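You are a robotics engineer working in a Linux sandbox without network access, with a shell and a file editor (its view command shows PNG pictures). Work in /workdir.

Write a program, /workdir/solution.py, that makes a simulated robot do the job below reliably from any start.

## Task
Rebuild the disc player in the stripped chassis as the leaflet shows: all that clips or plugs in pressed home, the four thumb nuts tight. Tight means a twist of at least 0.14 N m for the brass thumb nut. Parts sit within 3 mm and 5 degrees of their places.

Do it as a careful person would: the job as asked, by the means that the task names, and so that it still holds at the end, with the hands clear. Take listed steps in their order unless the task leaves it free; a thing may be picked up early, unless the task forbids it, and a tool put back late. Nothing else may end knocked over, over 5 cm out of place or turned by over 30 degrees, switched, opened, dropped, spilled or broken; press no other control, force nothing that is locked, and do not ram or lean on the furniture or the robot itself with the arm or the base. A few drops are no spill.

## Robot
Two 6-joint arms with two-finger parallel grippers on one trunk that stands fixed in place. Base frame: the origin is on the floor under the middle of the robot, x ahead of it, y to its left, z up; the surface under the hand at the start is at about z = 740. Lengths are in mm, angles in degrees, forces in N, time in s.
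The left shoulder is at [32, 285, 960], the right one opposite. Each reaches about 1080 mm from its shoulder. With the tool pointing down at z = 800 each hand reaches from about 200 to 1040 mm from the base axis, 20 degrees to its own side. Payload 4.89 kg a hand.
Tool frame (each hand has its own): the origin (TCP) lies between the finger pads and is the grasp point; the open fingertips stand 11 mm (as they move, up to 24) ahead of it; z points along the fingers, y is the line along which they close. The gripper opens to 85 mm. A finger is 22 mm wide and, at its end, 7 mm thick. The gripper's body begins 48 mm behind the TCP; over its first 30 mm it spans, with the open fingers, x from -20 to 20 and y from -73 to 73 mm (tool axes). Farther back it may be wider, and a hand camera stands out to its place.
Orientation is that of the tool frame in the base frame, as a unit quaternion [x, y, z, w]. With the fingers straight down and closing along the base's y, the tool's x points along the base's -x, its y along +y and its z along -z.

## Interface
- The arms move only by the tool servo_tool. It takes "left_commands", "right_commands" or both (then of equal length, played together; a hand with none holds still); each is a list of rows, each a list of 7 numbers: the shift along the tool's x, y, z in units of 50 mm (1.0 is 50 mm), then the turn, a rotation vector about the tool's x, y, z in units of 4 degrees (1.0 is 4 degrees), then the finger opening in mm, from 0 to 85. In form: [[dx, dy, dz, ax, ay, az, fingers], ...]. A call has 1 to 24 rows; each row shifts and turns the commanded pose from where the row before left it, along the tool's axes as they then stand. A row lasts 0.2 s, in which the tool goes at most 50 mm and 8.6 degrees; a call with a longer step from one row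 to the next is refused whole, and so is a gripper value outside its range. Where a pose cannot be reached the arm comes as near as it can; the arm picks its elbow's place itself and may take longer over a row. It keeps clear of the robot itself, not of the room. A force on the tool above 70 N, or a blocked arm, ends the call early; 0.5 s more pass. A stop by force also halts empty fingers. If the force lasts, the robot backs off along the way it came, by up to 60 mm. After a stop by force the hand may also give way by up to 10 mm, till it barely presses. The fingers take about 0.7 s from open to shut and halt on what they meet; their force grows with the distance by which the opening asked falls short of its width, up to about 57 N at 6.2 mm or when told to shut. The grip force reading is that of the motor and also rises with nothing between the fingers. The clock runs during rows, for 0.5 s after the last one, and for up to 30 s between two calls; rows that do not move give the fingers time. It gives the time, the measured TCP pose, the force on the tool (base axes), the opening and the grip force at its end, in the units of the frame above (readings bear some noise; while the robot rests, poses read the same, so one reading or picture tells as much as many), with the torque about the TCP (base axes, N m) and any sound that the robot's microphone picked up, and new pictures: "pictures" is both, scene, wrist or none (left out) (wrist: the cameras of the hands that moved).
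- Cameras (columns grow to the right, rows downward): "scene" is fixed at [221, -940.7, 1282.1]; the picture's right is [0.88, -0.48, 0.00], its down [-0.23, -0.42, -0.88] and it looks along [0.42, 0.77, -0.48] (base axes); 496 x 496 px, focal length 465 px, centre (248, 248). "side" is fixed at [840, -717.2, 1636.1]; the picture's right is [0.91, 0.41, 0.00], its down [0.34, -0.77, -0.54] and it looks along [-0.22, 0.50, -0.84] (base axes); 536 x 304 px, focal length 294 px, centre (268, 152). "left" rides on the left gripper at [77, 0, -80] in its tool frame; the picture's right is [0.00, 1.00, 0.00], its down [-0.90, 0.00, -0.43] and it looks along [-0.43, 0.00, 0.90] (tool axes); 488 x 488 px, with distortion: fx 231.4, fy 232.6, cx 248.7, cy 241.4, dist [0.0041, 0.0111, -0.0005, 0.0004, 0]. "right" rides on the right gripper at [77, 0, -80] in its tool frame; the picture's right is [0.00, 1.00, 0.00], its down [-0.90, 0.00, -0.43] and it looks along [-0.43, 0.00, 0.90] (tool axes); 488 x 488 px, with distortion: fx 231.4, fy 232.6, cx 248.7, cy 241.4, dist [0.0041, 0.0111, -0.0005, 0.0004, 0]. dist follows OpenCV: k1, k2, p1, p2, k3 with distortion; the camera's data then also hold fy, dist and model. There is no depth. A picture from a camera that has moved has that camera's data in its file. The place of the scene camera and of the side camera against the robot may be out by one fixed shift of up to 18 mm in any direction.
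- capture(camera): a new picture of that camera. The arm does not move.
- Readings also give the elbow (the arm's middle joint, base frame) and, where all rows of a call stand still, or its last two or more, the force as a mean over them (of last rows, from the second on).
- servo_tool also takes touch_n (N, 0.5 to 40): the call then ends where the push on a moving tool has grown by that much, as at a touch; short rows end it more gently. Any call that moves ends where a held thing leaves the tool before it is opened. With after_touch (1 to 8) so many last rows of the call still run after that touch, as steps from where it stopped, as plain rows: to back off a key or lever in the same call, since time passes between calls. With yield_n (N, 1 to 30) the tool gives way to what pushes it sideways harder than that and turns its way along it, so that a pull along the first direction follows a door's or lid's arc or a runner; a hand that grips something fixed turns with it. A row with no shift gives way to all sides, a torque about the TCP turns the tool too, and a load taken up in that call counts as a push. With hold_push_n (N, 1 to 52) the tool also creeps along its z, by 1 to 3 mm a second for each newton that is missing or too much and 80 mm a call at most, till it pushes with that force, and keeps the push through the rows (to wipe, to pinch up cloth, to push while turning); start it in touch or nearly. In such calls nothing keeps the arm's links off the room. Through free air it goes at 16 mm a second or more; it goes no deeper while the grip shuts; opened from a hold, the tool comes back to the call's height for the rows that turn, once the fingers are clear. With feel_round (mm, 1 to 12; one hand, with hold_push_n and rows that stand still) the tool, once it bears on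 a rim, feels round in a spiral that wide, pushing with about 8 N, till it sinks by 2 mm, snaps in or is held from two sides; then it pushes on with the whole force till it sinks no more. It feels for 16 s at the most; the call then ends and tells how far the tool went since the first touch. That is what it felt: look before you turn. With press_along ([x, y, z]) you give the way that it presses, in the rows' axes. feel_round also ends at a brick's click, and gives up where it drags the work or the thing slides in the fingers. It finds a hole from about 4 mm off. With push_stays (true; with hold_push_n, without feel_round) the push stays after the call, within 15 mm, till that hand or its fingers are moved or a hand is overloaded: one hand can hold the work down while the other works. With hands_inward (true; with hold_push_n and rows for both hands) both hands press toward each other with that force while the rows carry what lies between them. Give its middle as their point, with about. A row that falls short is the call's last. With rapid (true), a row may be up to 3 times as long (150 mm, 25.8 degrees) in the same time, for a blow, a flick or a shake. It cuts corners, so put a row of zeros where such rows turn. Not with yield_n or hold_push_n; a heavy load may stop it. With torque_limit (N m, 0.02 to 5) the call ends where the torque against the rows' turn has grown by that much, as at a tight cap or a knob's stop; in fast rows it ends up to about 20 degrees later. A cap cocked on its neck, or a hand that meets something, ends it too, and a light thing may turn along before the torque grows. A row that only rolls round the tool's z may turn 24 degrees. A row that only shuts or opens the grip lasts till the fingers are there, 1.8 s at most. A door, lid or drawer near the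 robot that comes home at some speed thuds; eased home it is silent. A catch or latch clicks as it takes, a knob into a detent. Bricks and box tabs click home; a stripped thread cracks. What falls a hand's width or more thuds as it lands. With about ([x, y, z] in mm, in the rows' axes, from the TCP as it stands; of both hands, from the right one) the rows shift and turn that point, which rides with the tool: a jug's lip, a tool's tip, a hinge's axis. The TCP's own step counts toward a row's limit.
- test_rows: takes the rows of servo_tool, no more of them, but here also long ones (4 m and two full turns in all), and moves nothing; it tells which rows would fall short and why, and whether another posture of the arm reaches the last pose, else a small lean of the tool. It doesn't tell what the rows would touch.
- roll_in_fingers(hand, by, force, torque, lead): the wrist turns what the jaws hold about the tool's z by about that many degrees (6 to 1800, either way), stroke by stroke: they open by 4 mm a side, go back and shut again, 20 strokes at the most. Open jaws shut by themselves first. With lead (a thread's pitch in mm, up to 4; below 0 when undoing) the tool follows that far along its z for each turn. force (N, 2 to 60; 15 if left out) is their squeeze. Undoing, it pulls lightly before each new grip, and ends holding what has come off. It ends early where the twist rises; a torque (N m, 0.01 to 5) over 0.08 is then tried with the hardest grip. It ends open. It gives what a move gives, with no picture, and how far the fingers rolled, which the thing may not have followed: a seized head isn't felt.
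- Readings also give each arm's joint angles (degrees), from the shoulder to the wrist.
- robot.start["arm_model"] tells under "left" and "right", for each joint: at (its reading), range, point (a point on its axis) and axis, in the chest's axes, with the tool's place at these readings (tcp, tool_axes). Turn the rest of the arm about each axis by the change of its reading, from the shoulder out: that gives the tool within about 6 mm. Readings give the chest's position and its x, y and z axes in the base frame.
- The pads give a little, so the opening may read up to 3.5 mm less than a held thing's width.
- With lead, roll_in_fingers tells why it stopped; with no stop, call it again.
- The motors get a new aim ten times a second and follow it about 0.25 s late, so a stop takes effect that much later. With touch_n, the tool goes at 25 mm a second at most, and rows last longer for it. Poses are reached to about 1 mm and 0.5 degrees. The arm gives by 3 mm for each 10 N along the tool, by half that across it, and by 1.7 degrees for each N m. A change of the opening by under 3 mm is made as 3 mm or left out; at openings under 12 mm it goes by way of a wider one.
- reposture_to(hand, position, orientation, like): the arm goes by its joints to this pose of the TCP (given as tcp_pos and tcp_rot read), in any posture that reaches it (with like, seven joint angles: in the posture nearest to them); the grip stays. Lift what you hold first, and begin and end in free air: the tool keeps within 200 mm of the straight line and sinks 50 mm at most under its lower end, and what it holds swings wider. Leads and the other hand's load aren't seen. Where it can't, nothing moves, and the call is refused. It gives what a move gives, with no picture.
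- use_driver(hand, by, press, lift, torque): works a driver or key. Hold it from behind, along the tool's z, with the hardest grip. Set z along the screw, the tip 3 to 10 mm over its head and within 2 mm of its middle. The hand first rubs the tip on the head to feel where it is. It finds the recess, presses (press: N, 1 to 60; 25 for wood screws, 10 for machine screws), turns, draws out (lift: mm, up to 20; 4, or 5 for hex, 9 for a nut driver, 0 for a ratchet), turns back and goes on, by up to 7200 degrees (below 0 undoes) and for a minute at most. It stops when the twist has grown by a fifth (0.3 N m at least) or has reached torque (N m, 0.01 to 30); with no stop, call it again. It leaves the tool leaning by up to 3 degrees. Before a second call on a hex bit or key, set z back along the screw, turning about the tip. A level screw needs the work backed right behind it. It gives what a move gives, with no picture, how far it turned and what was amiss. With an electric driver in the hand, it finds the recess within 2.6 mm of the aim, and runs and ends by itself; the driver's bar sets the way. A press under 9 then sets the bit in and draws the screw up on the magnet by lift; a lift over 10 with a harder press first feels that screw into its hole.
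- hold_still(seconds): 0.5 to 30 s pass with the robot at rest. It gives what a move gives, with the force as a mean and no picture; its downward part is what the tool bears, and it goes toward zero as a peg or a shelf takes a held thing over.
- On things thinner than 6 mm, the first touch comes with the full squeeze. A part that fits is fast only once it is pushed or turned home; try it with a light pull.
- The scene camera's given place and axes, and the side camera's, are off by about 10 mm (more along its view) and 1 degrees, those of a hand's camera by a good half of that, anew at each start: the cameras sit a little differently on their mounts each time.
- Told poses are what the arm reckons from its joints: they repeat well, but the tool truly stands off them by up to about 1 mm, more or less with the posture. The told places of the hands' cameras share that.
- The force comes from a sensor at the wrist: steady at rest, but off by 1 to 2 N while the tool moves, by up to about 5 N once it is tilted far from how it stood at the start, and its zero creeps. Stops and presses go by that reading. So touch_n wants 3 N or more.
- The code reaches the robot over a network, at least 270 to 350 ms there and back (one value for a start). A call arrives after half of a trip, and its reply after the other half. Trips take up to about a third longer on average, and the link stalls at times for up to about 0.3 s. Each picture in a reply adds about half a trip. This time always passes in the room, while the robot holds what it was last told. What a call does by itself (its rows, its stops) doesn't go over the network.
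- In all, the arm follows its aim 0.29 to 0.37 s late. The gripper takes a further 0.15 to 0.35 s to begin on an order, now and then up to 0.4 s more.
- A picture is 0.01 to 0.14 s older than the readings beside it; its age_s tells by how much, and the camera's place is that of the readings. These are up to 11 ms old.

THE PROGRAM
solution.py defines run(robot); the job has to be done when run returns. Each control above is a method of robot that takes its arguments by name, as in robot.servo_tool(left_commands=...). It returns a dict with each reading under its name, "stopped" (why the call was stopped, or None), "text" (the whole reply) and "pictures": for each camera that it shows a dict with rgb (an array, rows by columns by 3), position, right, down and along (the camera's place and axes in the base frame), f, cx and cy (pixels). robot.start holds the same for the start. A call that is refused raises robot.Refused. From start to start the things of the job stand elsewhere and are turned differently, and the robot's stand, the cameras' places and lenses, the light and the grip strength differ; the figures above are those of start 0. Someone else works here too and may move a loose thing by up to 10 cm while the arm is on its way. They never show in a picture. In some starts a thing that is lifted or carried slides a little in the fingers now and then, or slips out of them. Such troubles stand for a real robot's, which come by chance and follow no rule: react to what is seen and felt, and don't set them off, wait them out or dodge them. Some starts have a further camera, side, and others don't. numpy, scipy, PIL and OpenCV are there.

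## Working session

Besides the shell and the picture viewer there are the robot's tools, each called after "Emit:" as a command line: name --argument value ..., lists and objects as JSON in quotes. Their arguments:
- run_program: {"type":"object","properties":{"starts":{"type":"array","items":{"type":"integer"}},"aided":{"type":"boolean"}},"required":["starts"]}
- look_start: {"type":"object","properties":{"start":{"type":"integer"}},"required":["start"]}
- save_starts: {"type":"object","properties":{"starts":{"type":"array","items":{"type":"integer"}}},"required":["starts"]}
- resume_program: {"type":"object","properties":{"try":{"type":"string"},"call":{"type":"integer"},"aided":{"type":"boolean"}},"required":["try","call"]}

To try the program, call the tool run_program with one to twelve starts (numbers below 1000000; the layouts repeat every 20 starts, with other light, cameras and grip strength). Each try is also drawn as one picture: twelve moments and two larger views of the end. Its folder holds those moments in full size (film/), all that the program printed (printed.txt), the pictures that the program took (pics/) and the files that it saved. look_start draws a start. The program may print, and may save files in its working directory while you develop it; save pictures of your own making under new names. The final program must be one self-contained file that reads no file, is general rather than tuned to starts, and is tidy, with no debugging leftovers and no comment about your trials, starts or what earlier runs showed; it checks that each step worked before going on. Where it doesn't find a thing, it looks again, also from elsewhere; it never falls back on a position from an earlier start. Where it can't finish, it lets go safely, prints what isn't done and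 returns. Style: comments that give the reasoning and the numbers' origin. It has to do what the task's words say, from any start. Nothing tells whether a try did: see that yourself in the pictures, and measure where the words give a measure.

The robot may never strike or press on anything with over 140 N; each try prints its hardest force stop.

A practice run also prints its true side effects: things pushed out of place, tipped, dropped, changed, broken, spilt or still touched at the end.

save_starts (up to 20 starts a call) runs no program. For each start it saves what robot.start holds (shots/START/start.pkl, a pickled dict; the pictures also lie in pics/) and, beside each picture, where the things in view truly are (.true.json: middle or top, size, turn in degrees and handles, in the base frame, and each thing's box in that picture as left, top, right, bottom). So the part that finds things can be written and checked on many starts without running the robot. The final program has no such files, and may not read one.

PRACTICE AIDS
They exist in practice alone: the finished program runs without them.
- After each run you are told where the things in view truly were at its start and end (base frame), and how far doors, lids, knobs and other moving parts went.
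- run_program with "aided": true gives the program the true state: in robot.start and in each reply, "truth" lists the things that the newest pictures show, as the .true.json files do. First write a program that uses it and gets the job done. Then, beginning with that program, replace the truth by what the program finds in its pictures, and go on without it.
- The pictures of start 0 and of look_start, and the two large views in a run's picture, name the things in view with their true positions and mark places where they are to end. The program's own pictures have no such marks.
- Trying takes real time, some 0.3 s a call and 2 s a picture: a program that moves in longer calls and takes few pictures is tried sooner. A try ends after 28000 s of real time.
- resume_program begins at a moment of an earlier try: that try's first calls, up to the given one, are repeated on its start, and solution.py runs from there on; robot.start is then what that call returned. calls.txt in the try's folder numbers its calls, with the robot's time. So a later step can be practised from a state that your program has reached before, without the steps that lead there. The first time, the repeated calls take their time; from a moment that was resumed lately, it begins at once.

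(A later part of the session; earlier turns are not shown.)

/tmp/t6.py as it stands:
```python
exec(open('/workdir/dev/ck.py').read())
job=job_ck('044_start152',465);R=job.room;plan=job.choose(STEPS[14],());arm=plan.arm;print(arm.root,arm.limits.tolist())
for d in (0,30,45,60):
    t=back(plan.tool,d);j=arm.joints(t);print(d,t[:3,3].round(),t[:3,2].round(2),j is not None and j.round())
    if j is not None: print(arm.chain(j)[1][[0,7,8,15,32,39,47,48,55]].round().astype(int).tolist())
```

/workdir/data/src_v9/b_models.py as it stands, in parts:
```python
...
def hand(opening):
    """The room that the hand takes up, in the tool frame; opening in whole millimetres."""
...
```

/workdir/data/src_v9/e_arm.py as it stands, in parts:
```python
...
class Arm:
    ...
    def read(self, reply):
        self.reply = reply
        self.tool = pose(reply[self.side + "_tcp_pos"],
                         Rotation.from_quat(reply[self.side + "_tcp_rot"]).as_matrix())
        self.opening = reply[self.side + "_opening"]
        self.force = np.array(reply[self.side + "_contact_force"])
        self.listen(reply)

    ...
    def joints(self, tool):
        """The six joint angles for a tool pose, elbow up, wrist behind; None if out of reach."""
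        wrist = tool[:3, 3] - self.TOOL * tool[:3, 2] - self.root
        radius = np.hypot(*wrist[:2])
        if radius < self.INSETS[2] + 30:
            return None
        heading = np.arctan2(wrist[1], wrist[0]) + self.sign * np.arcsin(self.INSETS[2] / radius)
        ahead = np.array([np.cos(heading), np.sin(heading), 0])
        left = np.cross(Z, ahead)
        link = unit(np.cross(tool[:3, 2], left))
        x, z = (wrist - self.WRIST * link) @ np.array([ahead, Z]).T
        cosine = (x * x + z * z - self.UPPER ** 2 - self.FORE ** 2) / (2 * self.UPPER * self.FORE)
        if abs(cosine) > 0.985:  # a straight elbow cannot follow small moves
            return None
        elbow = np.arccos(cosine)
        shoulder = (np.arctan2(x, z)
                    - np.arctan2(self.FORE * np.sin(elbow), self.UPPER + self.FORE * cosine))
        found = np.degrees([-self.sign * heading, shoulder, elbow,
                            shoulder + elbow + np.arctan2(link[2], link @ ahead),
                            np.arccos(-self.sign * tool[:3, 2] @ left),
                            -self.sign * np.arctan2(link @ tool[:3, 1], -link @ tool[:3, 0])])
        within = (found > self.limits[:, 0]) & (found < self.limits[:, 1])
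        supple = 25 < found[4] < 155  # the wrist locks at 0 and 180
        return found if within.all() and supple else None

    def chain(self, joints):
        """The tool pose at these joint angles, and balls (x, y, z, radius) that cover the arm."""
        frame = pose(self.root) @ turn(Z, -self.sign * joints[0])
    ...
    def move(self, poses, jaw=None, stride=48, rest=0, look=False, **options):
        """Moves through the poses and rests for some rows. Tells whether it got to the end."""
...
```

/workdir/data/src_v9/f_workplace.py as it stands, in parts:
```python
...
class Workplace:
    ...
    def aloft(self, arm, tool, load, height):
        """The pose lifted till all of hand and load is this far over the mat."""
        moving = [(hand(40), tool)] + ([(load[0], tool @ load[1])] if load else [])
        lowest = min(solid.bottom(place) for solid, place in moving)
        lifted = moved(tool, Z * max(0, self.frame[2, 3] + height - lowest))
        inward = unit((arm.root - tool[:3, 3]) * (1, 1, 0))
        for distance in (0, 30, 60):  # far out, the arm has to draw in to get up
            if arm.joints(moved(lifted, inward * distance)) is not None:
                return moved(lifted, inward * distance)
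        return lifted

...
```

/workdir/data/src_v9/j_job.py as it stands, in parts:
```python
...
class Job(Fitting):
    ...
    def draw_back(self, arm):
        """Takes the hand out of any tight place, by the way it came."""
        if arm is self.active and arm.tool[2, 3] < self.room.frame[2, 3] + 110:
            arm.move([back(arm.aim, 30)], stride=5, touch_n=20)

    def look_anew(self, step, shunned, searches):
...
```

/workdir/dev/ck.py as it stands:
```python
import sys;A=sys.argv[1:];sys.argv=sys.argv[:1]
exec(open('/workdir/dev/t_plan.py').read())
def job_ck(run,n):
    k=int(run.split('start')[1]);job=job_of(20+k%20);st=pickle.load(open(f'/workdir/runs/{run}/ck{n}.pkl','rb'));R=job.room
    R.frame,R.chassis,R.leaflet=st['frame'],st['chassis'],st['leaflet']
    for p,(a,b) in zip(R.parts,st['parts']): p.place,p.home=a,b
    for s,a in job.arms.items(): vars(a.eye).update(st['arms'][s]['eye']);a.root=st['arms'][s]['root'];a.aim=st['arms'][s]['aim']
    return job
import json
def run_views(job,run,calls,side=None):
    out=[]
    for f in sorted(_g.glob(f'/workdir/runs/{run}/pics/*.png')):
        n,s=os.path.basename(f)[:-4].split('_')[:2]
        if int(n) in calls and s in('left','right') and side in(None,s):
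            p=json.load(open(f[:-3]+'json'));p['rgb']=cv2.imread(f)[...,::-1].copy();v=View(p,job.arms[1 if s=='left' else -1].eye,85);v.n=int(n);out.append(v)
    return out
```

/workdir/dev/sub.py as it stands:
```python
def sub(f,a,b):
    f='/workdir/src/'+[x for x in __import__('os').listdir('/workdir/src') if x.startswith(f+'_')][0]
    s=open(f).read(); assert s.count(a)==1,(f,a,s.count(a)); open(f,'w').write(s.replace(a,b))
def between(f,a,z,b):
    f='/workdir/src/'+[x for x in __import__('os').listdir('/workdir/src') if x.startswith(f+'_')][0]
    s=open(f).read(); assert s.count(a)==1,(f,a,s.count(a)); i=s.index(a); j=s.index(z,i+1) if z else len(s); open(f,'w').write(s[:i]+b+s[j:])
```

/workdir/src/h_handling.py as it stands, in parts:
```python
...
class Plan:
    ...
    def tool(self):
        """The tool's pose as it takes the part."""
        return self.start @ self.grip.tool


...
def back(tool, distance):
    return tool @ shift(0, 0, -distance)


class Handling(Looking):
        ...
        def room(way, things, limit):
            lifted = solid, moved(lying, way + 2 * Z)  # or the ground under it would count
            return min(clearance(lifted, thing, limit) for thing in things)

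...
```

```bash
cd /workdir && cat /tmp/a1.txt /tmp/a2.txt | sed 's/ [0-9]*s / /' > /tmp/plan_base.txt; python3 - <<'E'
exec(open('/workdir/dev/sub.py').read())
sub('e',"""        supple = 25 < found[4] < 155  # the wrist locks at 0 and 180
        return found if within.all() and supple else None
""","""        supple = 25 < found[4] < 155  # the wrist locks at 0 and 180
        # By test_rows: a wrist cocked upward meets the upper arm before the elbow's range ends.
        cramped = found[2] + max(0, found[3] - 210) / 5 > 159.5
        return found if within.all() and supple and not cramped else None
""")
sub('f',"""        for distance in (0, 30, 60):  # far out, the arm has to draw in to get up
""","""        for distance in (0, 30, -30, 60, -60):  # a stretched or folded arm cannot go straight up
""")
sub('j',"""        if arm is self.active and arm.tool[2, 3] < self.room.frame[2, 3] + 110:
            arm.move([back(arm.aim, 30)], stride=5, touch_n=20)
""","""        low = arm is self.active and arm.tool[2, 3] < self.room.frame[2, 3] + 110
        if low and arm.joints(back(arm.aim, 30)) is not None:
            arm.move([back(arm.aim, 30)], stride=5, touch_n=20)
""")
E
python3 /tmp/t6.py | cut -c1-200; (python3 dev/t_plan.py 20 21 22 23 24 25 26 27 28 29 > /tmp/a1.txt &  python3 dev/t_plan.py 30 31 32 33 34 35 36 37 38 39 > /tmp/a2.txt; wait); cat /tmp/a1.txt /tmp/a2.txt | sed 's/ [0-9]*s / /' | diff - /tmp/plan_base.txt
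```

```text
[  59.9 -420.   960. ] [[-166.0, 166.0], [-91.0, 108.0], [6.0, 160.0], [-62.0, 269.0], [-166.0, 166.0], [-171.0, 171.0]]
0 [ 458. -378.  764.] [-0.69  0.18 -0.7 ] [-14.  34. 108.  96.  89.   1.]
[[174, -306, 1085, 62], [323, -343, 1313, 62], [292, -470, 1313, 48], [527, -528, 1005, 48], [526, -535, 1005, 46], [558, -405, 1005, 46], [626, -421, 934, 46], [639, -425, 948, 46], [584, -411, 892, 
30 [ 479. -383.  785.] [-0.69  0.18 -0.7 ] [-14.  34. 104.  92.  90.   1.]
[[174, -306, 1085, 62], [321, -342, 1314, 62], [290, -470, 1314, 48], [548, -533, 1026, 48], [546, -540, 1026, 46], [578, -410, 1026, 46], [646, -427, 955, 46], [660, -430, 969, 46], [605, -416, 913, 
45 [ 489. -386.  796.] [-0.69  0.18 -0.7 ] [-14.  34. 102.  89.  90.   1.]
[[173, -306, 1085, 62], [321, -342, 1314, 62], [290, -470, 1314, 48], [558, -536, 1037, 48], [557, -543, 1037, 46], [589, -413, 1037, 46], [657, -429, 965, 46], [671, -433, 979, 46], [615, -419, 923, 
60 [ 500. -389.  806.] [-0.69  0.18 -0.7 ] [-14.  34.  99.  87.  90.   1.]
[[174, -306, 1085, 62], [321, -343, 1314, 62], [290, -470, 1314, 48], [569, -539, 1047, 48], [567, -545, 1047, 46], [599, -415, 1047, 46], [667, -432, 976, 46], [681, -436, 990, 46], [626, -421, 934, 
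```

```bash
cd /workdir && cp -r src data/src_v10 && cat solution.py && ls dev/patch*
```

```text
exec(open('/workdir/dev/x_job.py').read())
dev/patch_all.py
dev/patch_drops.py
```

Emit:
run_program --starts '[172,176,138,139,140,141,142,143,144,145,146,147]' --aided true

```text
start 172: the program ran to its end; ended at 1824 s after 505 calls; force stops 0; side effects: none; picture: runs/046_start172/film.png
truly, at the start (base frame, mm): stripped player chassis middle [577.0, 25.0, 777.0], turned -90.0 degrees; mains switch block middle [776.0, 392.0, 762.0], turned -93.0 degrees; blue rubber damper middle [372.0, 262.0, 746.0], turned 10.0 degrees; blue rubber damper middle [426.0, 309.0, 746.0], turned -38.0 degrees; blue rubber damper middle [639.0, 475.0, 746.0], turned -11.0 degrees; blue rubber damper middle [690.0, 420.0, 754.0], turned 8.0 degrees; black disc drive middle [547.0, 310.0, 764.0], turned -90.0 degrees; blue display board middle [790.0, -377.0, 752.0], turned -116.0 degrees; black front panel middle [734.0, 65.0, 771.0], turned -90.0 degrees; brown mains board middle [684.0, 315.0, 762.0], turned 0.0 degrees; green decoder board middle [519.0, -221.0, 762.0], turned 90.0 degrees; white ceramic fuse middle [757.0, 315.0, 759.0], turned -90.0 degrees; finned cooler middle [491.0, -304.0, 758.0], turned 25.0 degrees; tuner module middle [659.0, -322.0, 754.0], turned -4.0 degrees; brass thumb nut middle [611.0, -196.0, 754.0], turned -95.0 degrees; brass thumb nut middle [424.0, -397.0, 746.0], turned 117.0 degrees
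truly, at the end (base frame, mm): stripped player chassis middle [577.0, 25.0, 777.0], turned -90.0 degrees; mains switch block middle [669.0, 163.0, 791.0], turned -90.0 degrees; blue rubber damper middle [640.0, 89.0, 769.0], turned 12.0 degrees; blue rubber damper middle [641.0, -23.0, 769.0], turned -37.0 degrees; blue rubber damper middle [529.0, -24.0, 769.0], turned -133.0 degrees; blue rubber damper middle [528.0, 89.0, 769.0], turned -37.0 degrees; black disc drive middle [585.0, 34.0, 791.0], turned -90.0 degrees; blue display board middle [503.0, -91.0, 781.0], turned -90.0 degrees; black front panel middle [486.0, 25.0, 786.0], turned -90.0 degrees; brown mains board middle [584.0, 163.0, 785.0], turned -90.0 degrees; green decoder board middle [592.0, -103.0, 785.0], turned -90.0 degrees; white ceramic fuse middle [544.0, 163.0, 782.0], turned -90.0 degrees; finned cooler middle [551.0, -101.0, 786.0], turned 90.0 degrees; tuner module middle [600.0, -134.0, 790.0], turned -90.0 degrees; brass thumb nut middle [529.0, -23.0, 788.0], turned 156.0 degrees; brass thumb nut middle [528.0, 89.0, 788.0], turned 148.0 degrees
left 0 []

start 176: the program ran to its end; ended at 1870 s after 486 calls; force stops 0; side effects: none; picture: runs/046_start176/film.png
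truly, at the start (base frame, mm): stripped player chassis middle [677.0, 75.0, 777.0], turned -90.0 degrees; mains switch block middle [860.0, 472.0, 762.0], turned 165.0 degrees; blue rubber damper middle [491.0, 455.0, 746.0], turned -53.0 degrees; blue rubber damper middle [512.0, 346.0, 746.0], turned -90.0 degrees; blue rubber damper middle [785.0, 467.0, 754.0], turned -73.0 degrees; blue rubber damper middle [694.0, 508.0, 754.0], turned 145.0 degrees; black disc drive middle [647.0, 360.0, 764.0], turned -90.0 degrees; blue display board middle [826.0, -297.0, 766.0], turned -90.0 degrees; black front panel middle [834.0, 115.0, 771.0], turned -90.0 degrees; brown mains board middle [784.0, 365.0, 762.0], turned 0.0 degrees; green decoder board middle [650.0, -187.0, 762.0], turned -90.0 degrees; white ceramic fuse middle [896.0, 290.0, 743.0], turned -142.0 degrees; finned cooler middle [767.0, -292.0, 758.0], turned -120.0 degrees; tuner module middle [787.0, -179.0, 754.0], turned 102.0 degrees; brass thumb nut middle [706.0, -261.0, 754.0], turned 2.0 degrees; brass thumb nut middle [554.0, -319.0, 749.0], turned 160.0 degrees
truly, at the end (base frame, mm): stripped player chassis middle [677.0, 75.0, 777.0], turned -90.0 degrees; mains switch block middle [769.0, 213.0, 791.0], turned -90.0 degrees; blue rubber damper middle [629.0, 27.0, 769.0], turned -68.0 degrees; blue rubber damper middle [629.0, 140.0, 769.0], turned -108.0 degrees; blue rubber damper middle [741.0, 140.0, 769.0], turned -87.0 degrees; blue rubber damper middle [741.0, 27.0, 769.0], turned 109.0 degrees; black disc drive middle [685.0, 83.0, 791.0], turned -90.0 degrees; blue display board middle [603.0, -41.0, 781.0], turned -90.0 degrees; black front panel middle [586.0, 75.0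, 786.0], turned -90.0 degrees; brown mains board middle [685.0, 213.0, 785.0], turned -90.0 degrees; green decoder board middle [692.0, -53.0, 785.0], turned -90.0 degrees; white ceramic fuse middle [645.0, 213.0, 782.0], turned 90.0 degrees; finned cooler middle [651.0, -51.0, 786.0], turned -90.0 degrees; tuner module middle [700.0, -84.0, 790.0], turned -90.0 degrees; brass thumb nut middle [741.0, 28.0, 788.0], turned 21.0 degrees; brass thumb nut middle [629.0, 27.0, 788.0], turned 110.0 degrees
left 0 []

start 138: the program ran to its end; ended at 2128 s after 550 calls; force stops 0; side effects: none; picture: runs/046_start138/film.png
truly, at the start (base frame, mm): stripped player chassis middle [627.0, -25.0, 777.0], turned -90.0 degrees; mains switch block middle [846.0, 358.0, 759.0], turned -48.0 degrees; blue rubber damper middle [449.0, 173.0, 746.0], turned 16.0 degrees; blue rubber damper middle [458.0, 368.0, 746.0], turned 30.0 degrees; blue rubber damper middle [636.0, 406.0, 754.0], turned 125.0 degrees; blue rubber damper middle [693.0, 424.0, 749.0], turned 173.0 degrees; black disc drive middle [597.0, 260.0, 764.0], turned -90.0 degrees; blue display board middle [816.0, -419.0, 753.0], turned 125.0 degrees; black front panel middle [784.0, 15.0, 771.0], turned -90.0 degrees; brown mains board middle [734.0, 265.0, 762.0], turned 0.0 degrees; green decoder board middle [547.0, -276.0, 762.0], turned 83.0 degrees; white ceramic fuse middle [680.0, 401.0, 751.0], turned 177.0 degrees; finned cooler middle [708.0, -390.0, 758.0], turned -150.0 degrees; tuner module middle [642.0, -373.0, 754.0], turned -146.0 degrees; brass thumb nut middle [558.0, -402.0, 754.0], turned -127.0 degrees; brass thumb nut middle [661.0, -477.0, 749.0],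 turned -175.0 degrees
truly, at the end (base frame, mm): stripped player chassis middle [626.0, -25.0, 777.0], turned -90.0 degrees; mains switch block middle [718.0, 113.0, 791.0], turned -90.0 degrees; black disc drive middle [634.0, -17.0, 791.0], turned -90.0 degrees; blue display board middle [552.0, -141.0, 781.0], turned -90.0 degrees; black front panel middle [534.0, -25.0, 786.0], turned -90.0 degrees; brown mains board middle [634.0, 113.0, 785.0], turned -90.0 degrees; green decoder board middle [641.0, -153.0, 785.0], turned -90.0 degrees; finned cooler middle [600.0, -151.0, 786.0], turned -90.0 degrees; tuner module middle [649.0, -184.0, 790.0], turned -90.0 degrees; brass thumb nut middle [578.0, 39.0, 788.0], turned -94.0 degrees; brass thumb nut middle [578.0, -73.0, 788.0], turned -99.0 degrees; brass thumb nut middle [690.0, 39.0, 788.0], turned -131.0 degrees; brass thumb nut middle [690.0, -73.0, 788.0], turned -178.0 degrees; grey clamp bridge middle [634.0, -17.0, 806.0], turned -90.0 degrees; blue cloth middle [609.0, -578.0, 758.0], its own corners [[745.0, -629.0, 741.0], [698.0, -559.0, 741.0], [541.0, -509.0, 744.0], [479.0, -675.0, 745.0]], 32% lying open
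left 0 []

start 139: the program ran to its end; ended at 1679 s after 417 calls; force stops 0; side effects: none; picture: runs/046_start139/film.png
truly, at the start (base frame, mm): stripped player chassis middle [677.0, 75.0, 777.0], turned -90.0 degrees; mains switch block middle [788.0, 507.0, 762.0], turned 142.0 degrees; blue rubber damper middle [537.0, 546.0, 746.0], turned -109.0 degrees; blue rubber damper middle [512.0, 388.0, 746.0], turned 121.0 degrees; blue rubber damper middle [723.0, 491.0, 754.0], turned 116.0 degrees; blue rubber damper middle [865.0, 468.0, 754.0], turned -66.0 degrees; black disc drive middle [647.0, 360.0, 764.0], turned -90.0 degrees; blue display board middle [788.0, -319.0, 753.0], turned 32.0 degrees; black front panel middle [834.0, 115.0, 771.0], turned -90.0 degrees; brown mains board middle [784.0, 365.0, 762.0], turned 0.0 degrees; green decoder board middle [650.0, -187.0, 762.0], turned -90.0 degrees; finned cooler middle [768.0, -203.0, 758.0], turned -35.0 degrees; tuner module middle [693.0, -304.0, 754.0], turned -136.0 degrees; brass thumb nut middle [611.0, -279.0, 754.0], turned 138.0 degrees; brass thumb nut middle [554.0, -371.0, 746.0], turned -95.0 degrees; brass thumb nut middle [655.0, -275.0, 754.0], turned -90.0 degrees
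truly, at the end (base frame, mm): stripped player chassis middle [677.0, 75.0, 777.0], turned -90.0 degrees; mains switch block middle [769.0, 213.0, 791.0], turned -90.0 degrees; blue rubber damper middle [629.0, 27.0, 769.0], turned -142.0 degrees; blue rubber damper middle [740.0, 139.0, 769.0], turned 109.0 degrees; blue rubber damper middle [628.0, 139.0, 769.0], turned 103.0 degrees; blue rubber damper middle [741.0, 27.0, 769.0], turned -80.0 degrees; black disc drive middle [684.0, 83.0, 791.0], turned -90.0 degrees; blue display board middle [603.0, -41.0, 781.0], turned -90.0 degrees; black front panel middle [585.0, 75.0, 786.0], turned -90.0 degrees; brown mains board middle [684.0, 213.0, 785.0], turned -90.0 degrees; green decoder board middle [692.0, -53.0, 785.0], turned -90.0 degrees; white ceramic fuse middle [644.0, 213.0, 782.0], turned -90.0 degrees; finned cooler middle [651.0, -51.0, 786.0], turned -90.0 degrees; tuner module middle [700.0, -84.0, 790.0], turned -90.0 degrees; brass thumb nut middle [741.0, 27.0, 788.0], turned 154.0 degrees; brass thumb nut middle [629.0, 27.0, 788.0], turned 180.0 degrees
left 0 []

start 140: the program ran to its end; ended at 1748 s after 469 calls; force stops 0; side effects: none; picture: runs/046_start140/film.png
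truly, at the start (base frame, mm): stripped player chassis middle [577.0, -75.0, 777.0], turned -90.0 degrees; mains switch block middle [701.0, 339.0, 762.0], turned 77.0 degrees; blue rubber damper middle [298.0, 323.0, 746.0], turned 168.0 degrees; blue rubber damper middle [307.0, 283.0, 746.0], turned -122.0 degrees; blue rubber damper middle [760.0, 185.0, 754.0], turned -33.0 degrees; blue rubber damper middle [602.0, 374.0, 747.0], turned -180.0 degrees; black disc drive middle [516.0, 212.0, 764.0], turned -16.0 degrees; blue display board middle [794.0, -505.0, 751.0], turned -58.0 degrees; black front panel middle [734.0, -35.0, 771.0], turned -90.0 degrees; brown mains board middle [684.0, 215.0, 762.0], turned 0.0 degrees; green decoder board middle [550.0, -337.0, 762.0], turned -90.0 degrees; white ceramic fuse middle [808.0, 297.0, 743.0], turned -143.0 degrees; finned cooler middle [669.0, -324.0, 758.0], turned 25.0 degrees; tuner module middle [655.0, -438.0, 754.0], turned 167.0 degrees; brass thumb nut middle [515.0, -410.0, 754.0], turned -179.0 degrees; brass thumb nut middle [609.0, -477.0, 754.0], turned 46.0 degrees
truly, at the end (base frame, mm): stripped player chassis middle [576.0, -75.0, 777.0], turned -90.0 degrees; mains switch block middle [668.0, 63.0, 791.0], turned -90.0 degrees; blue rubber damper middle [528.0, -11.0, 769.0], turned 129.0 degrees; blue rubber damper middle [640.0, -11.0, 769.0], turned -120.0 degrees; blue rubber damper middle [640.0, -123.0, 769.0], turned 9.0 degrees; blue rubber damper middle [528.0, -123.0, 769.0], turned -23.0 degrees; black disc drive middle [584.0, -67.0, 791.0], turned -90.0 degrees; blue display board middle [502.0, -191.0, 781.0], turned -90.0 degrees; black front panel middle [485.0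, -76.0, 786.0], turned -90.0 degrees; brown mains board middle [584.0, 63.0, 785.0], turned -90.0 degrees; green decoder board middle [591.0, -203.0, 785.0], turned -90.0 degrees; white ceramic fuse middle [544.0, 63.0, 782.0], turned -90.0 degrees; finned cooler middle [550.0, -201.0, 786.0], turned 90.0 degrees; tuner module middle [599.0, -234.0, 790.0], turned -90.0 degrees; brass thumb nut middle [640.0, -11.0, 788.0], turned -146.0 degrees; brass thumb nut middle [640.0, -123.0, 788.0], turned 83.0 degrees
left 0 []

start 141: the program ran to its end; ended at 1945 s after 514 calls; force stops 0; side effects: none; picture: runs/046_start141/film.png
truly, at the start (base frame, mm): stripped player chassis middle [577.0, -75.0, 777.0], turned -90.0 degrees; mains switch block middle [632.0, 361.0, 762.0], turned -71.0 degrees; blue rubber damper middle [452.0, 259.0, 746.0], turned -50.0 degrees; blue rubber damper middle [398.0, 132.0, 746.0], turned -67.0 degrees; blue rubber damper middle [666.0, 304.0, 754.0], turned 152.0 degrees; blue rubber damper middle [767.0, 148.0, 754.0], turned 8.0 degrees; black disc drive middle [547.0, 210.0, 764.0], turned -90.0 degrees; blue display board middle [779.0, -505.0, 753.0], turned 41.0 degrees; black front panel middle [734.0, -35.0, 771.0], turned -90.0 degrees; brown mains board middle [684.0, 215.0, 762.0], turned 0.0 degrees; green decoder board middle [488.0, -325.0, 762.0], turned -98.0 degrees; white ceramic fuse middle [800.0, 209.0, 743.0], turned -44.0 degrees; finned cooler middle [618.0, -325.0, 758.0], turned -149.0 degrees; tuner module middle [612.0, -389.0, 754.0], turned -110.0 degrees; brass thumb nut middle [667.0, -418.0, 754.0], turned 92.0 degrees; brass thumb nut middle [642.0, -467.0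, 754.0], turned -116.0 degrees
truly, at the end (base frame, mm): stripped player chassis middle [576.0, -75.0, 777.0], turned -90.0 degrees; mains switch block middle [669.0, 62.0, 791.0], turned -90.0 degrees; blue rubber damper middle [528.0, -124.0, 769.0], turned -140.0 degrees; blue rubber damper middle [640.0, -123.0, 769.0], turned -54.0 degrees; blue rubber damper middle [640.0, -11.0, 769.0], turned 154.0 degrees; blue rubber damper middle [528.0, -11.0, 769.0], turned -21.0 degrees; black disc drive middle [584.0, -67.0, 791.0], turned -90.0 degrees; blue display board middle [501.0, -192.0, 781.0], turned -90.0 degrees; black front panel middle [485.0, -75.0, 786.0], turned -90.0 degrees; brown mains board middle [584.0, 63.0, 785.0], turned -90.0 degrees; green decoder board middle [591.0, -203.0, 785.0], turned -90.0 degrees; white ceramic fuse middle [544.0, 63.0, 782.0], turned 90.0 degrees; finned cooler middle [550.0, -201.0, 786.0], turned -90.0 degrees; tuner module middle [599.0, -234.0, 790.0], turned -90.0 degrees; brass thumb nut middle [528.0, -11.0, 788.0], turned 168.0 degrees; brass thumb nut middle [640.0, -123.0, 788.0], turned -85.0 degrees
left 0 []

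start 142: the program ran to its end; ended at 1903 s after 470 calls; force stops 0; side effects: none; picture: runs/046_start142/film.png
truly, at the start (base frame, mm): stripped player chassis middle [577.0, -25.0, 777.0], turned -90.0 degrees; mains switch block middle [662.0, 372.0, 762.0], turned 135.0 degrees; blue rubber damper middle [368.0, 222.0, 746.0], turned -154.0 degrees; blue rubber damper middle [420.0, 217.0, 746.0], turned -82.0 degrees; blue rubber damper middle [718.0, 353.0, 754.0], turned 6.0 degrees; blue rubber damper middle [743.0, 318.0, 754.0], turned -123.0 degrees; black disc drive middle [547.0, 260.0, 764.0], turned -90.0 degrees; blue display board middle [757.0, -455.0, 753.0], turned 54.0 degrees; black front panel middle [734.0, 15.0, 771.0], turned -90.0 degrees; brown mains board middle [684.0, 265.0, 762.0], turned 0.0 degrees; green decoder board middle [492.0, -270.0, 762.0], turned 85.0 degrees; white ceramic fuse middle [726.0, 407.0, 751.0], turned 62.0 degrees; finned cooler middle [672.0, -294.0, 758.0], turned 11.0 degrees; tuner module middle [673.0, -386.0, 754.0], turned 85.0 degrees; brass thumb nut middle [598.0, -360.0, 754.0], turned -17.0 degrees; brass thumb nut middle [415.0, -423.0, 746.0], turned -17.0 degrees
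truly, at the end (base frame, mm): stripped player chassis middle [576.0, -25.0, 777.0], turned -90.0 degrees; mains switch block middle [669.0, 113.0, 791.0], turned -90.0 degrees; blue rubber damper middle [640.0, -73.0, 769.0], turned -140.0 degrees; blue rubber damper middle [528.0, 39.0, 769.0], turned -99.0 degrees; blue rubber damper middle [640.0, 39.0, 769.0], turned 54.0 degrees; black disc drive middle [584.0, -17.0, 791.0], turned -90.0 degrees; blue display board middle [502.0, -141.0, 781.0], turned -90.0 degrees; black front panel middle [485.0, -25.0, 786.0], turned -90.0 degrees; brown mains board middle [584.0, 113.0, 785.0], turned -90.0 degrees; green decoder board middle [591.0, -153.0, 785.0], turned -90.0 degrees; white ceramic fuse middle [544.0, 113.0, 782.0], turned 90.0 degrees; finned cooler middle [550.0, -151.0, 786.0], turned 90.0 degrees; tuner module middle [599.0, -184.0, 790.0], turned -90.0 degrees; brass thumb nut middle [640.0, -73.0, 788.0], turned -170.0 degrees; brass thumb nut middle [528.0, 39.0, 788.0], turned 30.0 degrees; brass thumb nut middle [528.0, -73.0, 788.0], turned -122.0 degrees
left 0 []

start 143: the program ran to its end; ended at 1760 s after 460 calls; force stops 0; side effects: none; picture: runs/046_start143/film.png
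truly, at the start (base frame, mm): stripped player chassis middle [627.0, -25.0, 777.0], turned -90.0 degrees; mains switch block middle [848.0, 428.0, 754.0], turned -69.0 degrees; blue rubber damper middle [606.0, 384.0, 754.0], turned -70.0 degrees; blue rubber damper middle [468.0, 241.0, 746.0], turned -103.0 degrees; blue rubber damper middle [676.0, 429.0, 747.0], turned 50.0 degrees; blue rubber damper middle [783.0, 373.0, 754.0], turned 33.0 degrees; black disc drive middle [597.0, 260.0, 764.0], turned -90.0 degrees; blue display board middle [804.0, -407.0, 753.0], turned -17.0 degrees; black front panel middle [784.0, 15.0, 771.0], turned -90.0 degrees; brown mains board middle [734.0, 265.0, 762.0], turned 0.0 degrees; green decoder board middle [600.0, -287.0, 762.0], turned -90.0 degrees; white ceramic fuse middle [802.0, 318.0, 751.0], turned -2.0 degrees; finned cooler middle [709.0, -287.0, 758.0], turned 93.0 degrees; tuner module middle [718.0, -365.0, 754.0], turned -45.0 degrees; brass thumb nut middle [588.0, -412.0, 754.0], turned 66.0 degrees; brass thumb nut middle [537.0, -462.0, 754.0], turned 78.0 degrees
truly, at the end (base frame, mm): stripped player chassis middle [626.0, -25.0, 777.0], turned -90.0 degrees; mains switch block middle [719.0, 113.0, 791.0], turned -90.0 degrees; blue rubber damper middle [691.0, 39.0, 769.0], turned -84.0 degrees; blue rubber damper middle [691.0, -73.0, 769.0], turned -103.0 degrees; blue rubber damper middle [578.0, 39.0, 769.0], turned 0.0 degrees; black disc drive middle [634.0, -17.0, 791.0], turned -90.0 degrees; blue display board middle [552.0, -141.0, 781.0], turned -90.0 degrees; black front panel middle [535.0, -25.0, 786.0], turned -90.0 degrees; brown mains board middle [634.0, 113.0, 785.0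], turned -90.0 degrees; green decoder board middle [641.0, -153.0, 785.0], turned -90.0 degrees; white ceramic fuse middle [594.0, 113.0, 782.0], turned 90.0 degrees; finned cooler middle [600.0, -151.0, 786.0], turned 90.0 degrees; tuner module middle [649.0, -184.0, 790.0], turned -90.0 degrees; brass thumb nut middle [690.0, 39.0, 788.0], turned 93.0 degrees; brass thumb nut middle [578.0, 39.0, 788.0], turned 112.0 degrees; brass thumb nut middle [690.0, -73.0, 788.0], turned -66.0 degrees
left 0 []

start 144: the program ran to its end; ended at 1824 s after 463 calls; force stops 0; side effects: none; picture: runs/046_start144/film.png
truly, at the start (base frame, mm): stripped player chassis middle [627.0, -75.0, 777.0], turned -90.0 degrees; mains switch block middle [817.0, 376.0, 758.0], turned -179.0 degrees; blue rubber damper middle [437.0, 115.0, 746.0], turned 61.0 degrees; blue rubber damper middle [522.0, 374.0, 747.0], turned 180.0 degrees; blue rubber damper middle [668.0, 354.0, 754.0], turned -12.0 degrees; blue rubber damper middle [730.0, 374.0, 749.0], turned 19.0 degrees; black disc drive middle [597.0, 210.0, 764.0], turned -90.0 degrees; blue display board middle [701.0, -489.0, 753.0], turned 131.0 degrees; black front panel middle [784.0, -35.0, 771.0], turned -90.0 degrees; brown mains board middle [734.0, 215.0, 762.0], turned 0.0 degrees; green decoder board middle [600.0, -337.0, 762.0], turned -90.0 degrees; white ceramic fuse middle [735.0, 325.0, 751.0], turned -82.0 degrees; finned cooler middle [714.0, -313.0, 758.0], turned -90.0 degrees; tuner module middle [748.0, -404.0, 754.0], turned 95.0 degrees; brass thumb nut middle [550.0, -425.0, 754.0], turned -90.0 degrees; brass thumb nut middle [466.0, -499.0, 746.0], turned -83.0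 degrees
truly, at the end (base frame, mm): stripped player chassis middle [625.0, -74.0, 777.0], turned -90.0 degrees; mains switch block middle [717.0, 64.0, 791.0], turned -90.0 degrees; blue rubber damper middle [577.0, -10.0, 769.0], turned -173.0 degrees; blue rubber damper middle [689.0, -9.0, 769.0], turned -14.0 degrees; blue rubber damper middle [578.0, -122.0, 769.0], turned 54.0 degrees; black disc drive middle [634.0, -66.0, 791.0], turned -90.0 degrees; blue display board middle [551.0, -191.0, 781.0], turned -90.0 degrees; black front panel middle [534.0, -75.0, 786.0], turned -90.0 degrees; brown mains board middle [633.0, 64.0, 785.0], turned -90.0 degrees; green decoder board middle [641.0, -202.0, 785.0], turned -90.0 degrees; white ceramic fuse middle [593.0, 64.0, 782.0], turned -90.0 degrees; finned cooler middle [600.0, -200.0, 786.0], turned -90.0 degrees; tuner module middle [649.0, -233.0, 790.0], turned -90.0 degrees; brass thumb nut middle [577.0, -10.0, 788.0], turned -61.0 degrees; brass thumb nut middle [690.0, -122.0, 788.0], turned -67.0 degrees; brass thumb nut middle [689.0, -10.0, 788.0], turned 88.0 degrees
left 0 []

start 145: the program ran to its end; ended at 1776 s after 457 calls; force stops 0; side effects: none; picture: runs/046_start145/film.png
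truly, at the start (base frame, mm): stripped player chassis middle [677.0, -25.0, 777.0], turned -90.0 degrees; mains switch block middle [811.0, 396.0, 762.0], turned 12.0 degrees; blue rubber damper middle [510.0, 154.0, 746.0], turned 10.0 degrees; blue rubber damper middle [443.0, 153.0, 746.0], turned 120.0 degrees; blue rubber damper middle [724.0, 414.0, 754.0], turned -33.0 degrees; blue rubber damper middle [876.0, 207.0, 754.0], turned 105.0 degrees; black disc drive middle [647.0, 260.0, 764.0], turned -90.0 degrees; blue display board middle [875.0, -455.0, 753.0], turned -143.0 degrees; black front panel middle [834.0, 15.0, 771.0], turned -90.0 degrees; brown mains board middle [784.0, 265.0, 762.0], turned 0.0 degrees; green decoder board middle [650.0, -287.0, 762.0], turned -90.0 degrees; white ceramic fuse middle [848.0, 310.0, 751.0], turned -4.0 degrees; finned cooler middle [764.0, -263.0, 758.0], turned -90.0 degrees; tuner module middle [570.0, -383.0, 754.0], turned 162.0 degrees; brass thumb nut middle [772.0, -387.0, 754.0], turned -68.0 degrees; brass thumb nut middle [706.0, -459.0, 754.0], turned 120.0 degrees
truly, at the end (base frame, mm): stripped player chassis middle [676.0, -25.0, 777.0], turned -90.0 degrees; mains switch block middle [769.0, 113.0, 791.0], turned -90.0 degrees; blue rubber damper middle [740.0, 40.0, 769.0], turned 19.0 degrees; blue rubber damper middle [741.0, -73.0, 769.0], turned -49.0 degrees; blue rubber damper middle [629.0, -73.0, 769.0], turned 106.0 degrees; black disc drive middle [684.0, -16.0, 791.0], turned -90.0 degrees; blue display board middle [602.0, -140.0, 781.0], turned -90.0 degrees; black front panel middle [586.0, -25.0, 786.0], turned -90.0 degrees; brown mains board middle [684.0, 113.0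, 785.0], turned -90.0 degrees; green decoder board middle [692.0, -153.0, 785.0], turned -90.0 degrees; white ceramic fuse middle [644.0, 113.0, 782.0], turned -90.0 degrees; finned cooler middle [651.0, -151.0, 786.0], turned -90.0 degrees; tuner module middle [699.0, -184.0, 790.0], turned -90.0 degrees; brass thumb nut middle [628.0, 39.0, 788.0], turned -40.0 degrees; brass thumb nut middle [740.0, 39.0, 788.0], turned 151.0 degrees; brass thumb nut middle [628.0, -73.0, 788.0], turned -70.0 degrees
left 0 []

start 146: the program ran to its end; ended at 1869 s after 474 calls; force stops 0; side effects: none; picture: runs/046_start146/film.png
truly, at the start (base frame, mm): stripped player chassis middle [627.0, -25.0, 777.0], turned -90.0 degrees; mains switch block middle [818.0, 374.0, 762.0], turned -135.0 degrees; blue rubber damper middle [516.0, 427.0, 747.0], turned 0.0 degrees; blue rubber damper middle [384.0, 412.0, 746.0], turned -35.0 degrees; blue rubber damper middle [717.0, 381.0, 754.0], turned 79.0 degrees; blue rubber damper middle [842.0, 300.0, 747.0], turned 90.0 degrees; black disc drive middle [578.0, 250.0, 764.0], turned 170.0 degrees; blue display board middle [776.0, -397.0, 766.0], turned -90.0 degrees; black front panel middle [784.0, 15.0, 771.0], turned -90.0 degrees; brown mains board middle [734.0, 265.0, 762.0], turned 0.0 degrees; green decoder board middle [600.0, -287.0, 762.0], turned -90.0 degrees; white ceramic fuse middle [842.0, 227.0, 743.0], turned -114.0 degrees; finned cooler middle [679.0, -375.0, 758.0], turned 173.0 degrees; tuner module middle [706.0, -315.0, 755.0], turned 63.0 degrees; brass thumb nut middle [552.0, -402.0, 754.0], turned 82.0 degrees; brass thumb nut middle [473.0, -440.0, 746.0], turned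 -145.0 degrees
truly, at the end (base frame, mm): stripped player chassis middle [626.0, -25.0, 777.0], turned -90.0 degrees; mains switch block middle [718.0, 114.0, 791.0], turned -90.0 degrees; blue rubber damper middle [578.0, -73.0, 769.0], turned -37.0 degrees; blue rubber damper middle [690.0, -73.0, 769.0], turned 67.0 degrees; black disc drive middle [633.0, -16.0, 791.0], turned -90.0 degrees; blue display board middle [551.0, -140.0, 781.0], turned -90.0 degrees; black front panel middle [534.0, -25.0, 786.0], turned -90.0 degrees; brown mains board middle [633.0, 113.0, 785.0], turned -90.0 degrees; green decoder board middle [641.0, -153.0, 785.0], turned -90.0 degrees; white ceramic fuse middle [593.0, 113.0, 782.0], turned -90.0 degrees; finned cooler middle [600.0, -151.0, 786.0], turned -90.0 degrees; tuner module middle [649.0, -184.0, 790.0], turned -90.0 degrees; brass thumb nut middle [690.0, -73.0, 788.0], turned 113.0 degrees; brass thumb nut middle [578.0, -73.0, 788.0], turned -159.0 degrees; brass thumb nut middle [577.0, 39.0, 788.0], turned -8.0 degrees; brass thumb nut middle [689.0, 39.0, 788.0], turned -69.0 degrees
left 0 []

start 147: the program ran to its end; ended at 2181 s after 573 calls; force stops 0; side effects: none; picture: runs/046_start147/film.png
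truly, at the start (base frame, mm): stripped player chassis middle [577.0, -75.0, 777.0], turned -90.0 degrees; mains switch block middle [793.0, 343.0, 759.0], turned 72.0 degrees; blue rubber damper middle [410.0, 127.0, 746.0], turned 109.0 degrees; blue rubber damper middle [426.0, 351.0, 746.0], turned -144.0 degrees; blue rubber damper middle [706.0, 305.0, 754.0], turned -2.0 degrees; blue rubber damper middle [732.0, 360.0, 754.0], turned -58.0 degrees; black disc drive middle [547.0, 210.0, 764.0], turned -90.0 degrees; blue display board middle [777.0, -487.0, 753.0], turned -102.0 degrees; black front panel middle [734.0, -35.0, 771.0], turned -90.0 degrees; brown mains board middle [684.0, 215.0, 762.0], turned 0.0 degrees; green decoder board middle [550.0, -337.0, 762.0], turned -90.0 degrees; white ceramic fuse middle [794.0, 177.0, 743.0], turned -118.0 degrees; finned cooler middle [664.0, -313.0, 758.0], turned -90.0 degrees; tuner module middle [646.0, -423.0, 754.0], turned 179.0 degrees; brass thumb nut middle [494.0, -459.0, 754.0], turned 161.0 degrees; brass thumb nut middle [453.0, -512.0, 748.0], turned 115.0 degrees
truly, at the end (base frame, mm): stripped player chassis middle [576.0, -76.0, 777.0], turned -89.0 degrees; mains switch block middle [667.0, 63.0, 791.0], turned -89.0 degrees; blue rubber damper middle [527.0, -13.0, 769.0], turned 110.0 degrees; blue rubber damper middle [528.0, -124.0, 769.0], turned -157.0 degrees; blue rubber damper middle [639.0, -11.0, 769.0], turned -2.0 degrees; blue rubber damper middle [640.0, -123.0, 769.0], turned -59.0 degrees; black disc drive middle [584.0, -67.0, 791.0], turned -90.0 degrees; blue display board middle [503.0, -193.0, 781.0], turned -89.0 degrees; black front panel middle [485.0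, -77.0, 786.0], turned -89.0 degrees; brown mains board middle [582.0, 62.0, 785.0], turned -90.0 degrees; green decoder board middle [592.0, -204.0, 785.0], turned -89.0 degrees; white ceramic fuse middle [542.0, 62.0, 782.0], turned -90.0 degrees; finned cooler middle [551.0, -202.0, 786.0], turned -89.0 degrees; tuner module middle [600.0, -235.0, 790.0], turned -89.0 degrees; brass thumb nut middle [527.0, -12.0, 788.0], turned -154.0 degrees; brass thumb nut middle [528.0, -124.0, 788.0], turned 89.0 degrees
left 0 []
```

```bash
cd /workdir; for d in runs/046_*; do echo "== $d $(grep -h TRUE $d/log.txt | cut -c1-200)"; grep -hE "^[a-z ]+: " $d/log.txt | cut -c1-100 | tr '\n' ';'; echo; done; cat dev/build.sh; python3 dev/lint.py
```

```text
== runs/046_start138 TRUE {} unseen []
mains board: it is not where it was;switch: it slipped out of the fingers;thumb nut: it is not where it was;thumb nut: it is not where it was;
== runs/046_start139 TRUE {} unseen ['grey clamp bridge']

== runs/046_start140 TRUE {} unseen ['grey clamp bridge']
damper: it did not go home;
== runs/046_start141 TRUE {} unseen ['grey clamp bridge']
switch: it is not where it was;drive: it is not where it was;
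== runs/046_start142 TRUE {} unseen ['grey clamp bridge']
tuner: it slipped out of the fingers;
== runs/046_start143 TRUE {} unseen ['grey clamp bridge']
fuse: it is not where it was;
== runs/046_start144 TRUE {} unseen ['grey clamp bridge']

== runs/046_start145 TRUE {} unseen ['grey clamp bridge']
damper: it is not where it was;
== runs/046_start146 TRUE {} unseen ['grey clamp bridge']
mains board: it is not where it was;
== runs/046_start147 TRUE {'tuner module': '[-1.8,-0.4,0.0]'} unseen ['grey clamp bridge']
fuse: the fingers met something;fuse: the fingers met something;fuse: the fingers met something;fuse: the fingers met something;tuner: it is not where it was;thumb nut: it slipped out of the fingers;
== runs/046_start172 TRUE {} unseen ['grey clamp bridge']
tuner: it slipped out of the fingers;
== runs/046_start176 TRUE {} unseen ['grey clamp bridge']
fuse: it is not where it was;fuse: it slipped out of the fingers;
#!/bin/bash
cd /workdir
python3 - <<'PY'
import glob
parts=[open(f).read().strip('\n') for f in sorted(glob.glob('src/*.py'))]
open('solution.py','w').write(open('dev/head.txt').read()+'\n\n\n'.join(parts)+'\n')
PY
python3 -c "import ast;ast.parse(open('/workdir/solution.py').read())" && wc -l solution.py
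unused in_the_chassis {'relief'}
unused askew {'relief'}
```

```bash
cd /workdir && cat > dev/head.txt <<'E'
"""Rebuilds the disc player in its stripped chassis, in the order of the leaflet.

The hand cameras are first corrected by their own fingers and by the chassis. Every part is
modelled as a few boxes and cylinders, and is found by fitting that model's edges and colours to
pictures from several places. For each step a grip is planned that suits both the way the part
lies and its seat; a part that lies badly is first turned over on the mat, shoved clear of its
neighbours or passed to the other hand. The part is measured again from near by, in the fingers,
and at its seat; it goes in by feel, and is pressed till it snaps or screwed till it is tight.
What has been moved or dropped is looked for and taken anew.
"""

E
dev/build.sh && cp solution.py data/solution_v10.py; grep -n "fuse" runs/046_start147/log.txt | head -20 | cut -c1-200; awk '/step 3 fuse/,/step 4 tuner/' runs/046_start147/log.txt | grep -v "fit#" | head -70 | cut -c1-220
```

```text
2589 solution.py
13:    fuse ('[221.7,252.6,-7.5]', 'tilt', 19) False
118:CHECKPOINT 93 step 3 fuse real 602 cpu 77
119:PLAN fuse 1.9 left open 44 grip 2-0.7 -> mat from [221.7,252.6,-7.5] z[0.3,-0.1,0.9]
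131:fuse: the fingers met something
137:PLAN fuse 3.9 left open 44 grip 2-0.7 -> mat from [221.7,252.5,-8.2] z[0.5,-0.2,0.9]
148:fuse: the fingers met something
154:PLAN fuse 7.2 left open 40 grip 2 -> seat from [221.6,252.4,-7.9] z[0.3,-0.1,0.9]
165:fuse: the fingers met something
171:PLAN fuse 9.2 left open 40 grip 2 -> seat from [221.6,252.4,-8.0] z[0.3,-0.2,0.9]
182:fuse: the fingers met something
188:PLAN fuse 11.3 left open 40 grip 2 -> seat from [221.7,252.5,-8.0] z[0.3,-0.2,0.9]
CHECKPOINT 93 step 3 fuse real 602 cpu 77
PLAN fuse 1.9 left open 44 grip 2-0.7 -> mat from [221.7,252.6,-7.5] z[0.3,-0.1,0.9]
  94 t276 l 11r j85  @ [255.8,302.6,62.9] F [-0.5,0.2,-0.4] M [-0.01,-0.1,0.02] o 84.8 0.0 
   seen True [222.3,252.2,-8.1] z[0.3,-0.2,0.9] truth-belief [-0.6,0.0,1.1]
  96 t280 l 3r j44  @ [229.9,248.5,46.0] F [0.2,1.0,0.1] M [-0.11,0.01,-0.01] o 44.8 0.1 
  97 t283 l 7r j44 {'touch_n': 6} @ [230.1,248.2,19.4] F [-0.5,0.3,1.8] M [-0.04,-0.03,0.01] o 44.8 0.6 r7 TOUCH
fuse: the fingers met something
  98 t285 l 7r j44 {'touch_n': 20} @ [229.8,248.3,49.8] F [0.2,0.0,-0.4] M [0.02,0.03,-0.02] o 44.8 0.0 
  99 t289 l 14r j85  @ [0.6,-62.4,157.6] F [1.3,0.1,0.3] M [0.0,0.13,0.02] o 84.8 0.1 
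   look_round ['[221.7,252.5,-8.2] z[0.5,-0.2,0.9]']
PLAN fuse 3.9 left open 44 grip 2-0.7 -> mat from [221.7,252.5,-8.2] z[0.5,-0.2,0.9]
   seen True [222.4,252.0,-8.8] z[0.5,-0.2,0.9] truth-belief [-0.7,0.3,1.8]
  107 t320 l 3r j44  @ [229.4,248.5,46.2] F [0.3,0.6,-0.3] M [-0.07,0.03,0.0] o 43.5 0.1 
  108 t323 l 7r j44 {'touch_n': 6} @ [229.5,248.5,19.5] F [0.1,-0.1,1.7] M [0.01,-0.07,0.01] o 43.5 0.5 r7 TOUCH
fuse: the fingers met something
  109 t325 l 7r j44 {'touch_n': 20} @ [229.2,248.6,49.5] F [0.0,-0.1,0.0] M [0.03,-0.02,-0.03] o 43.5 0.1 
  110 t329 l 14r j85  @ [0.6,-61.5,157.7] F [0.4,0.5,-0.2] M [-0.03,0.02,0.0] o 85.3 0.0 
   look_round ['[221.6,252.4,-7.9] z[0.3,-0.1,0.9]']
PLAN fuse 7.2 left open 40 grip 2 -> seat from [221.6,252.4,-7.9] z[0.3,-0.1,0.9]
   seen True [222.1,252.2,-8.3] z[0.3,-0.2,0.9] truth-belief [-0.4,0.0,1.3]
  118 t359 l 3r j40  @ [229.5,249.6,45.7] F [0.0,0.4,-0.7] M [-0.05,0.0,-0.03] o 39.6 0.1 
  119 t362 l 7r j40 {'touch_n': 6} @ [229.6,249.7,20.0] F [-0.2,0.0,1.1] M [0.0,-0.02,-0.02] o 39.6 0.4 r7 TOUCH
fuse: the fingers met something
  120 t364 l 6r j40 {'touch_n': 20} @ [229.6,249.5,49.5] F [0.0,-0.1,-0.3] M [0.02,-0.03,-0.01] o 39.6 0.1 
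  121 t368 l 14r j85  @ [-0.3,-62.7,157.2] F [0.6,0.4,-0.1] M [-0.03,0.06,-0.02] o 85.3 0.0 
   look_round ['[221.6,252.4,-8.0] z[0.3,-0.2,0.9]']
PLAN fuse 9.2 left open 40 grip 2 -> seat from [221.6,252.4,-8.0] z[0.3,-0.2,0.9]
   seen True [222.3,252.3,-8.7] z[0.3,-0.2,0.9] truth-belief [-0.6,-0.0,1.7]
  129 t398 l 3r j40  @ [227.7,245.9,45.2] F [0.8,0.6,0.0] M [-0.08,0.09,-0.01] o 40.5 0.0 
  130 t400 l 7r j40 {'touch_n': 6} @ [228.3,246.7,21.2] F [0.4,0.0,1.1] M [0.0,0.03,-0.01] o 40.5 0.3 r7 TOUCH
fuse: the fingers met something
  131 t403 l 6r j40 {'touch_n': 20} @ [227.5,246.0,51.5] F [0.9,0.0,-0.5] M [0.03,0.12,-0.01] o 40.5 0.1 
  132 t407 l 14r j85  @ [0.1,-61.4,155.9] F [0.6,0.2,-0.6] M [0.01,0.08,0.0] o 84.8 0.1 
   look_round ['[221.7,252.5,-8.0] z[0.3,-0.2,0.9]']
PLAN fuse 11.3 left open 40 grip 2 -> seat from [221.7,252.5,-8.0] z[0.3,-0.2,0.9]
   seen True [222.4,252.3,-8.5] z[0.3,-0.2,0.9] truth-belief [-0.8,-0.0,1.5]
  140 t437 l 3r j40  @ [230.2,246.0,46.1] F [-0.2,0.9,-0.6] M [-0.08,-0.04,0.01] o 40.0 0.1 
  141 t439 l 7r j40 {'touch_n': 6} @ [231.7,246.4,15.9] F [1.8,-0.8,2.0] M [0.02,-0.06,0.04] o 40.0 0.2 
  146 t446 l 3r j0  @ [228.7,247.2,15.3] F [10.7,-7.8,3.9] M [-0.13,-0.15,0.3] o 32.1 47.4 
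  147 t448 l 4r j0 {'touch_n': 25} @ [225.4,250.1,32.5] F [0.3,0.2,-0.4] M [0.0,0.03,-0.01] o 32.1 46.5 
  149 t456 l 7r j0 {'touch_n': 12} @ [-18.1,137.5,76.4] F [-0.2,-0.1,0.6] M [0.02,-0.06,0.02] o 32.1 46.8 
  150 t458 l 3r j0 {'touch_n': 6} @ [-17.4,137.2,62.5] F [-0.4,0.2,-0.4] M [-0.01,-0.07,0.02] o 32.1 46.6 
     off seat hover [-0.3,0.3,9.6] [-0.1,-0.1,0.3]
  153 t462 l 5r j0 {'touch_n': 5} @ [-17.9,138.4,58.4] F [0.1,0.2,0.4] M [-0.01,0.02,-0.12] o 32.1 46.7 r5 TOUCH
     off seat sunk True [-0.5,0.2,5.4] [-0.1,-0.0,-0.3]
  154 t464 l 2r j36  @ [-17.2,137.7,58.2] F [0.0,0.6,0.3] M [-0.05,-0.01,0.02] o 36.8 0.1 
   seated 2.9 truth-belief [0.1,-0.5,5.0]
  156 t468 l 2r j0  @ [-27.1,137.9,80.3] F [-0.3,0.2,-0.2] M [0.01,-0.06,0.02] o 0.0 37.6 
  157 t470 l 3r j0 {'touch_n': 5} @ [-27.0,138.0,68.2] F [-0.7,-0.3,0.3] M [0.07,-0.12,0.0] o 0.0 37.3 
  158 t472 l 7r j0 {'touch_n': 5} @ [-26.8,137.8,61.9] F [-0.3,0.4,1.0] M [-0.04,-0.09,0.02] o 0.0 37.6 r6 TOUCH
  159 t474 l 4r j0 {'hold_push_n': 8} @ [-26.7,138.0,61.5] F [-0.3,-0.5,7.2] M [-0.04,-0.09,0.02] o 0.0 36.8 
  160 t476 l 4r j0 {'hold_push_n': 12} @ [-26.6,137.9,61.3] F [-3.1,1.9,11.7] M [-0.01,-0.01,0.03] o 0.0 36.9 
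  161 t477 l 4r j0 {'hold_push_n': 16} @ [-26.7,137.9,59.8] F [-1.8,0.7,15.8] M [-0.03,-0.01,0.02] o 0.0 36.7 
  162 t479 l 4r j0 {'hold_push_n': 20} @ [-26.6,137.9,58.0] F [-2.8,1.0,18.1] M [-0.01,-0.04,0.01] o 0.0 36.9 heard: snap
  164 t482 l 2r j50  @ [-27.7,138.6,88.0] F [0.4,0.2,-0.1] M [0.01,0.04,-0.01] o 50.4 0.1 
CHECKPOINT 164 step 4 tuner real 841 cpu 116
```

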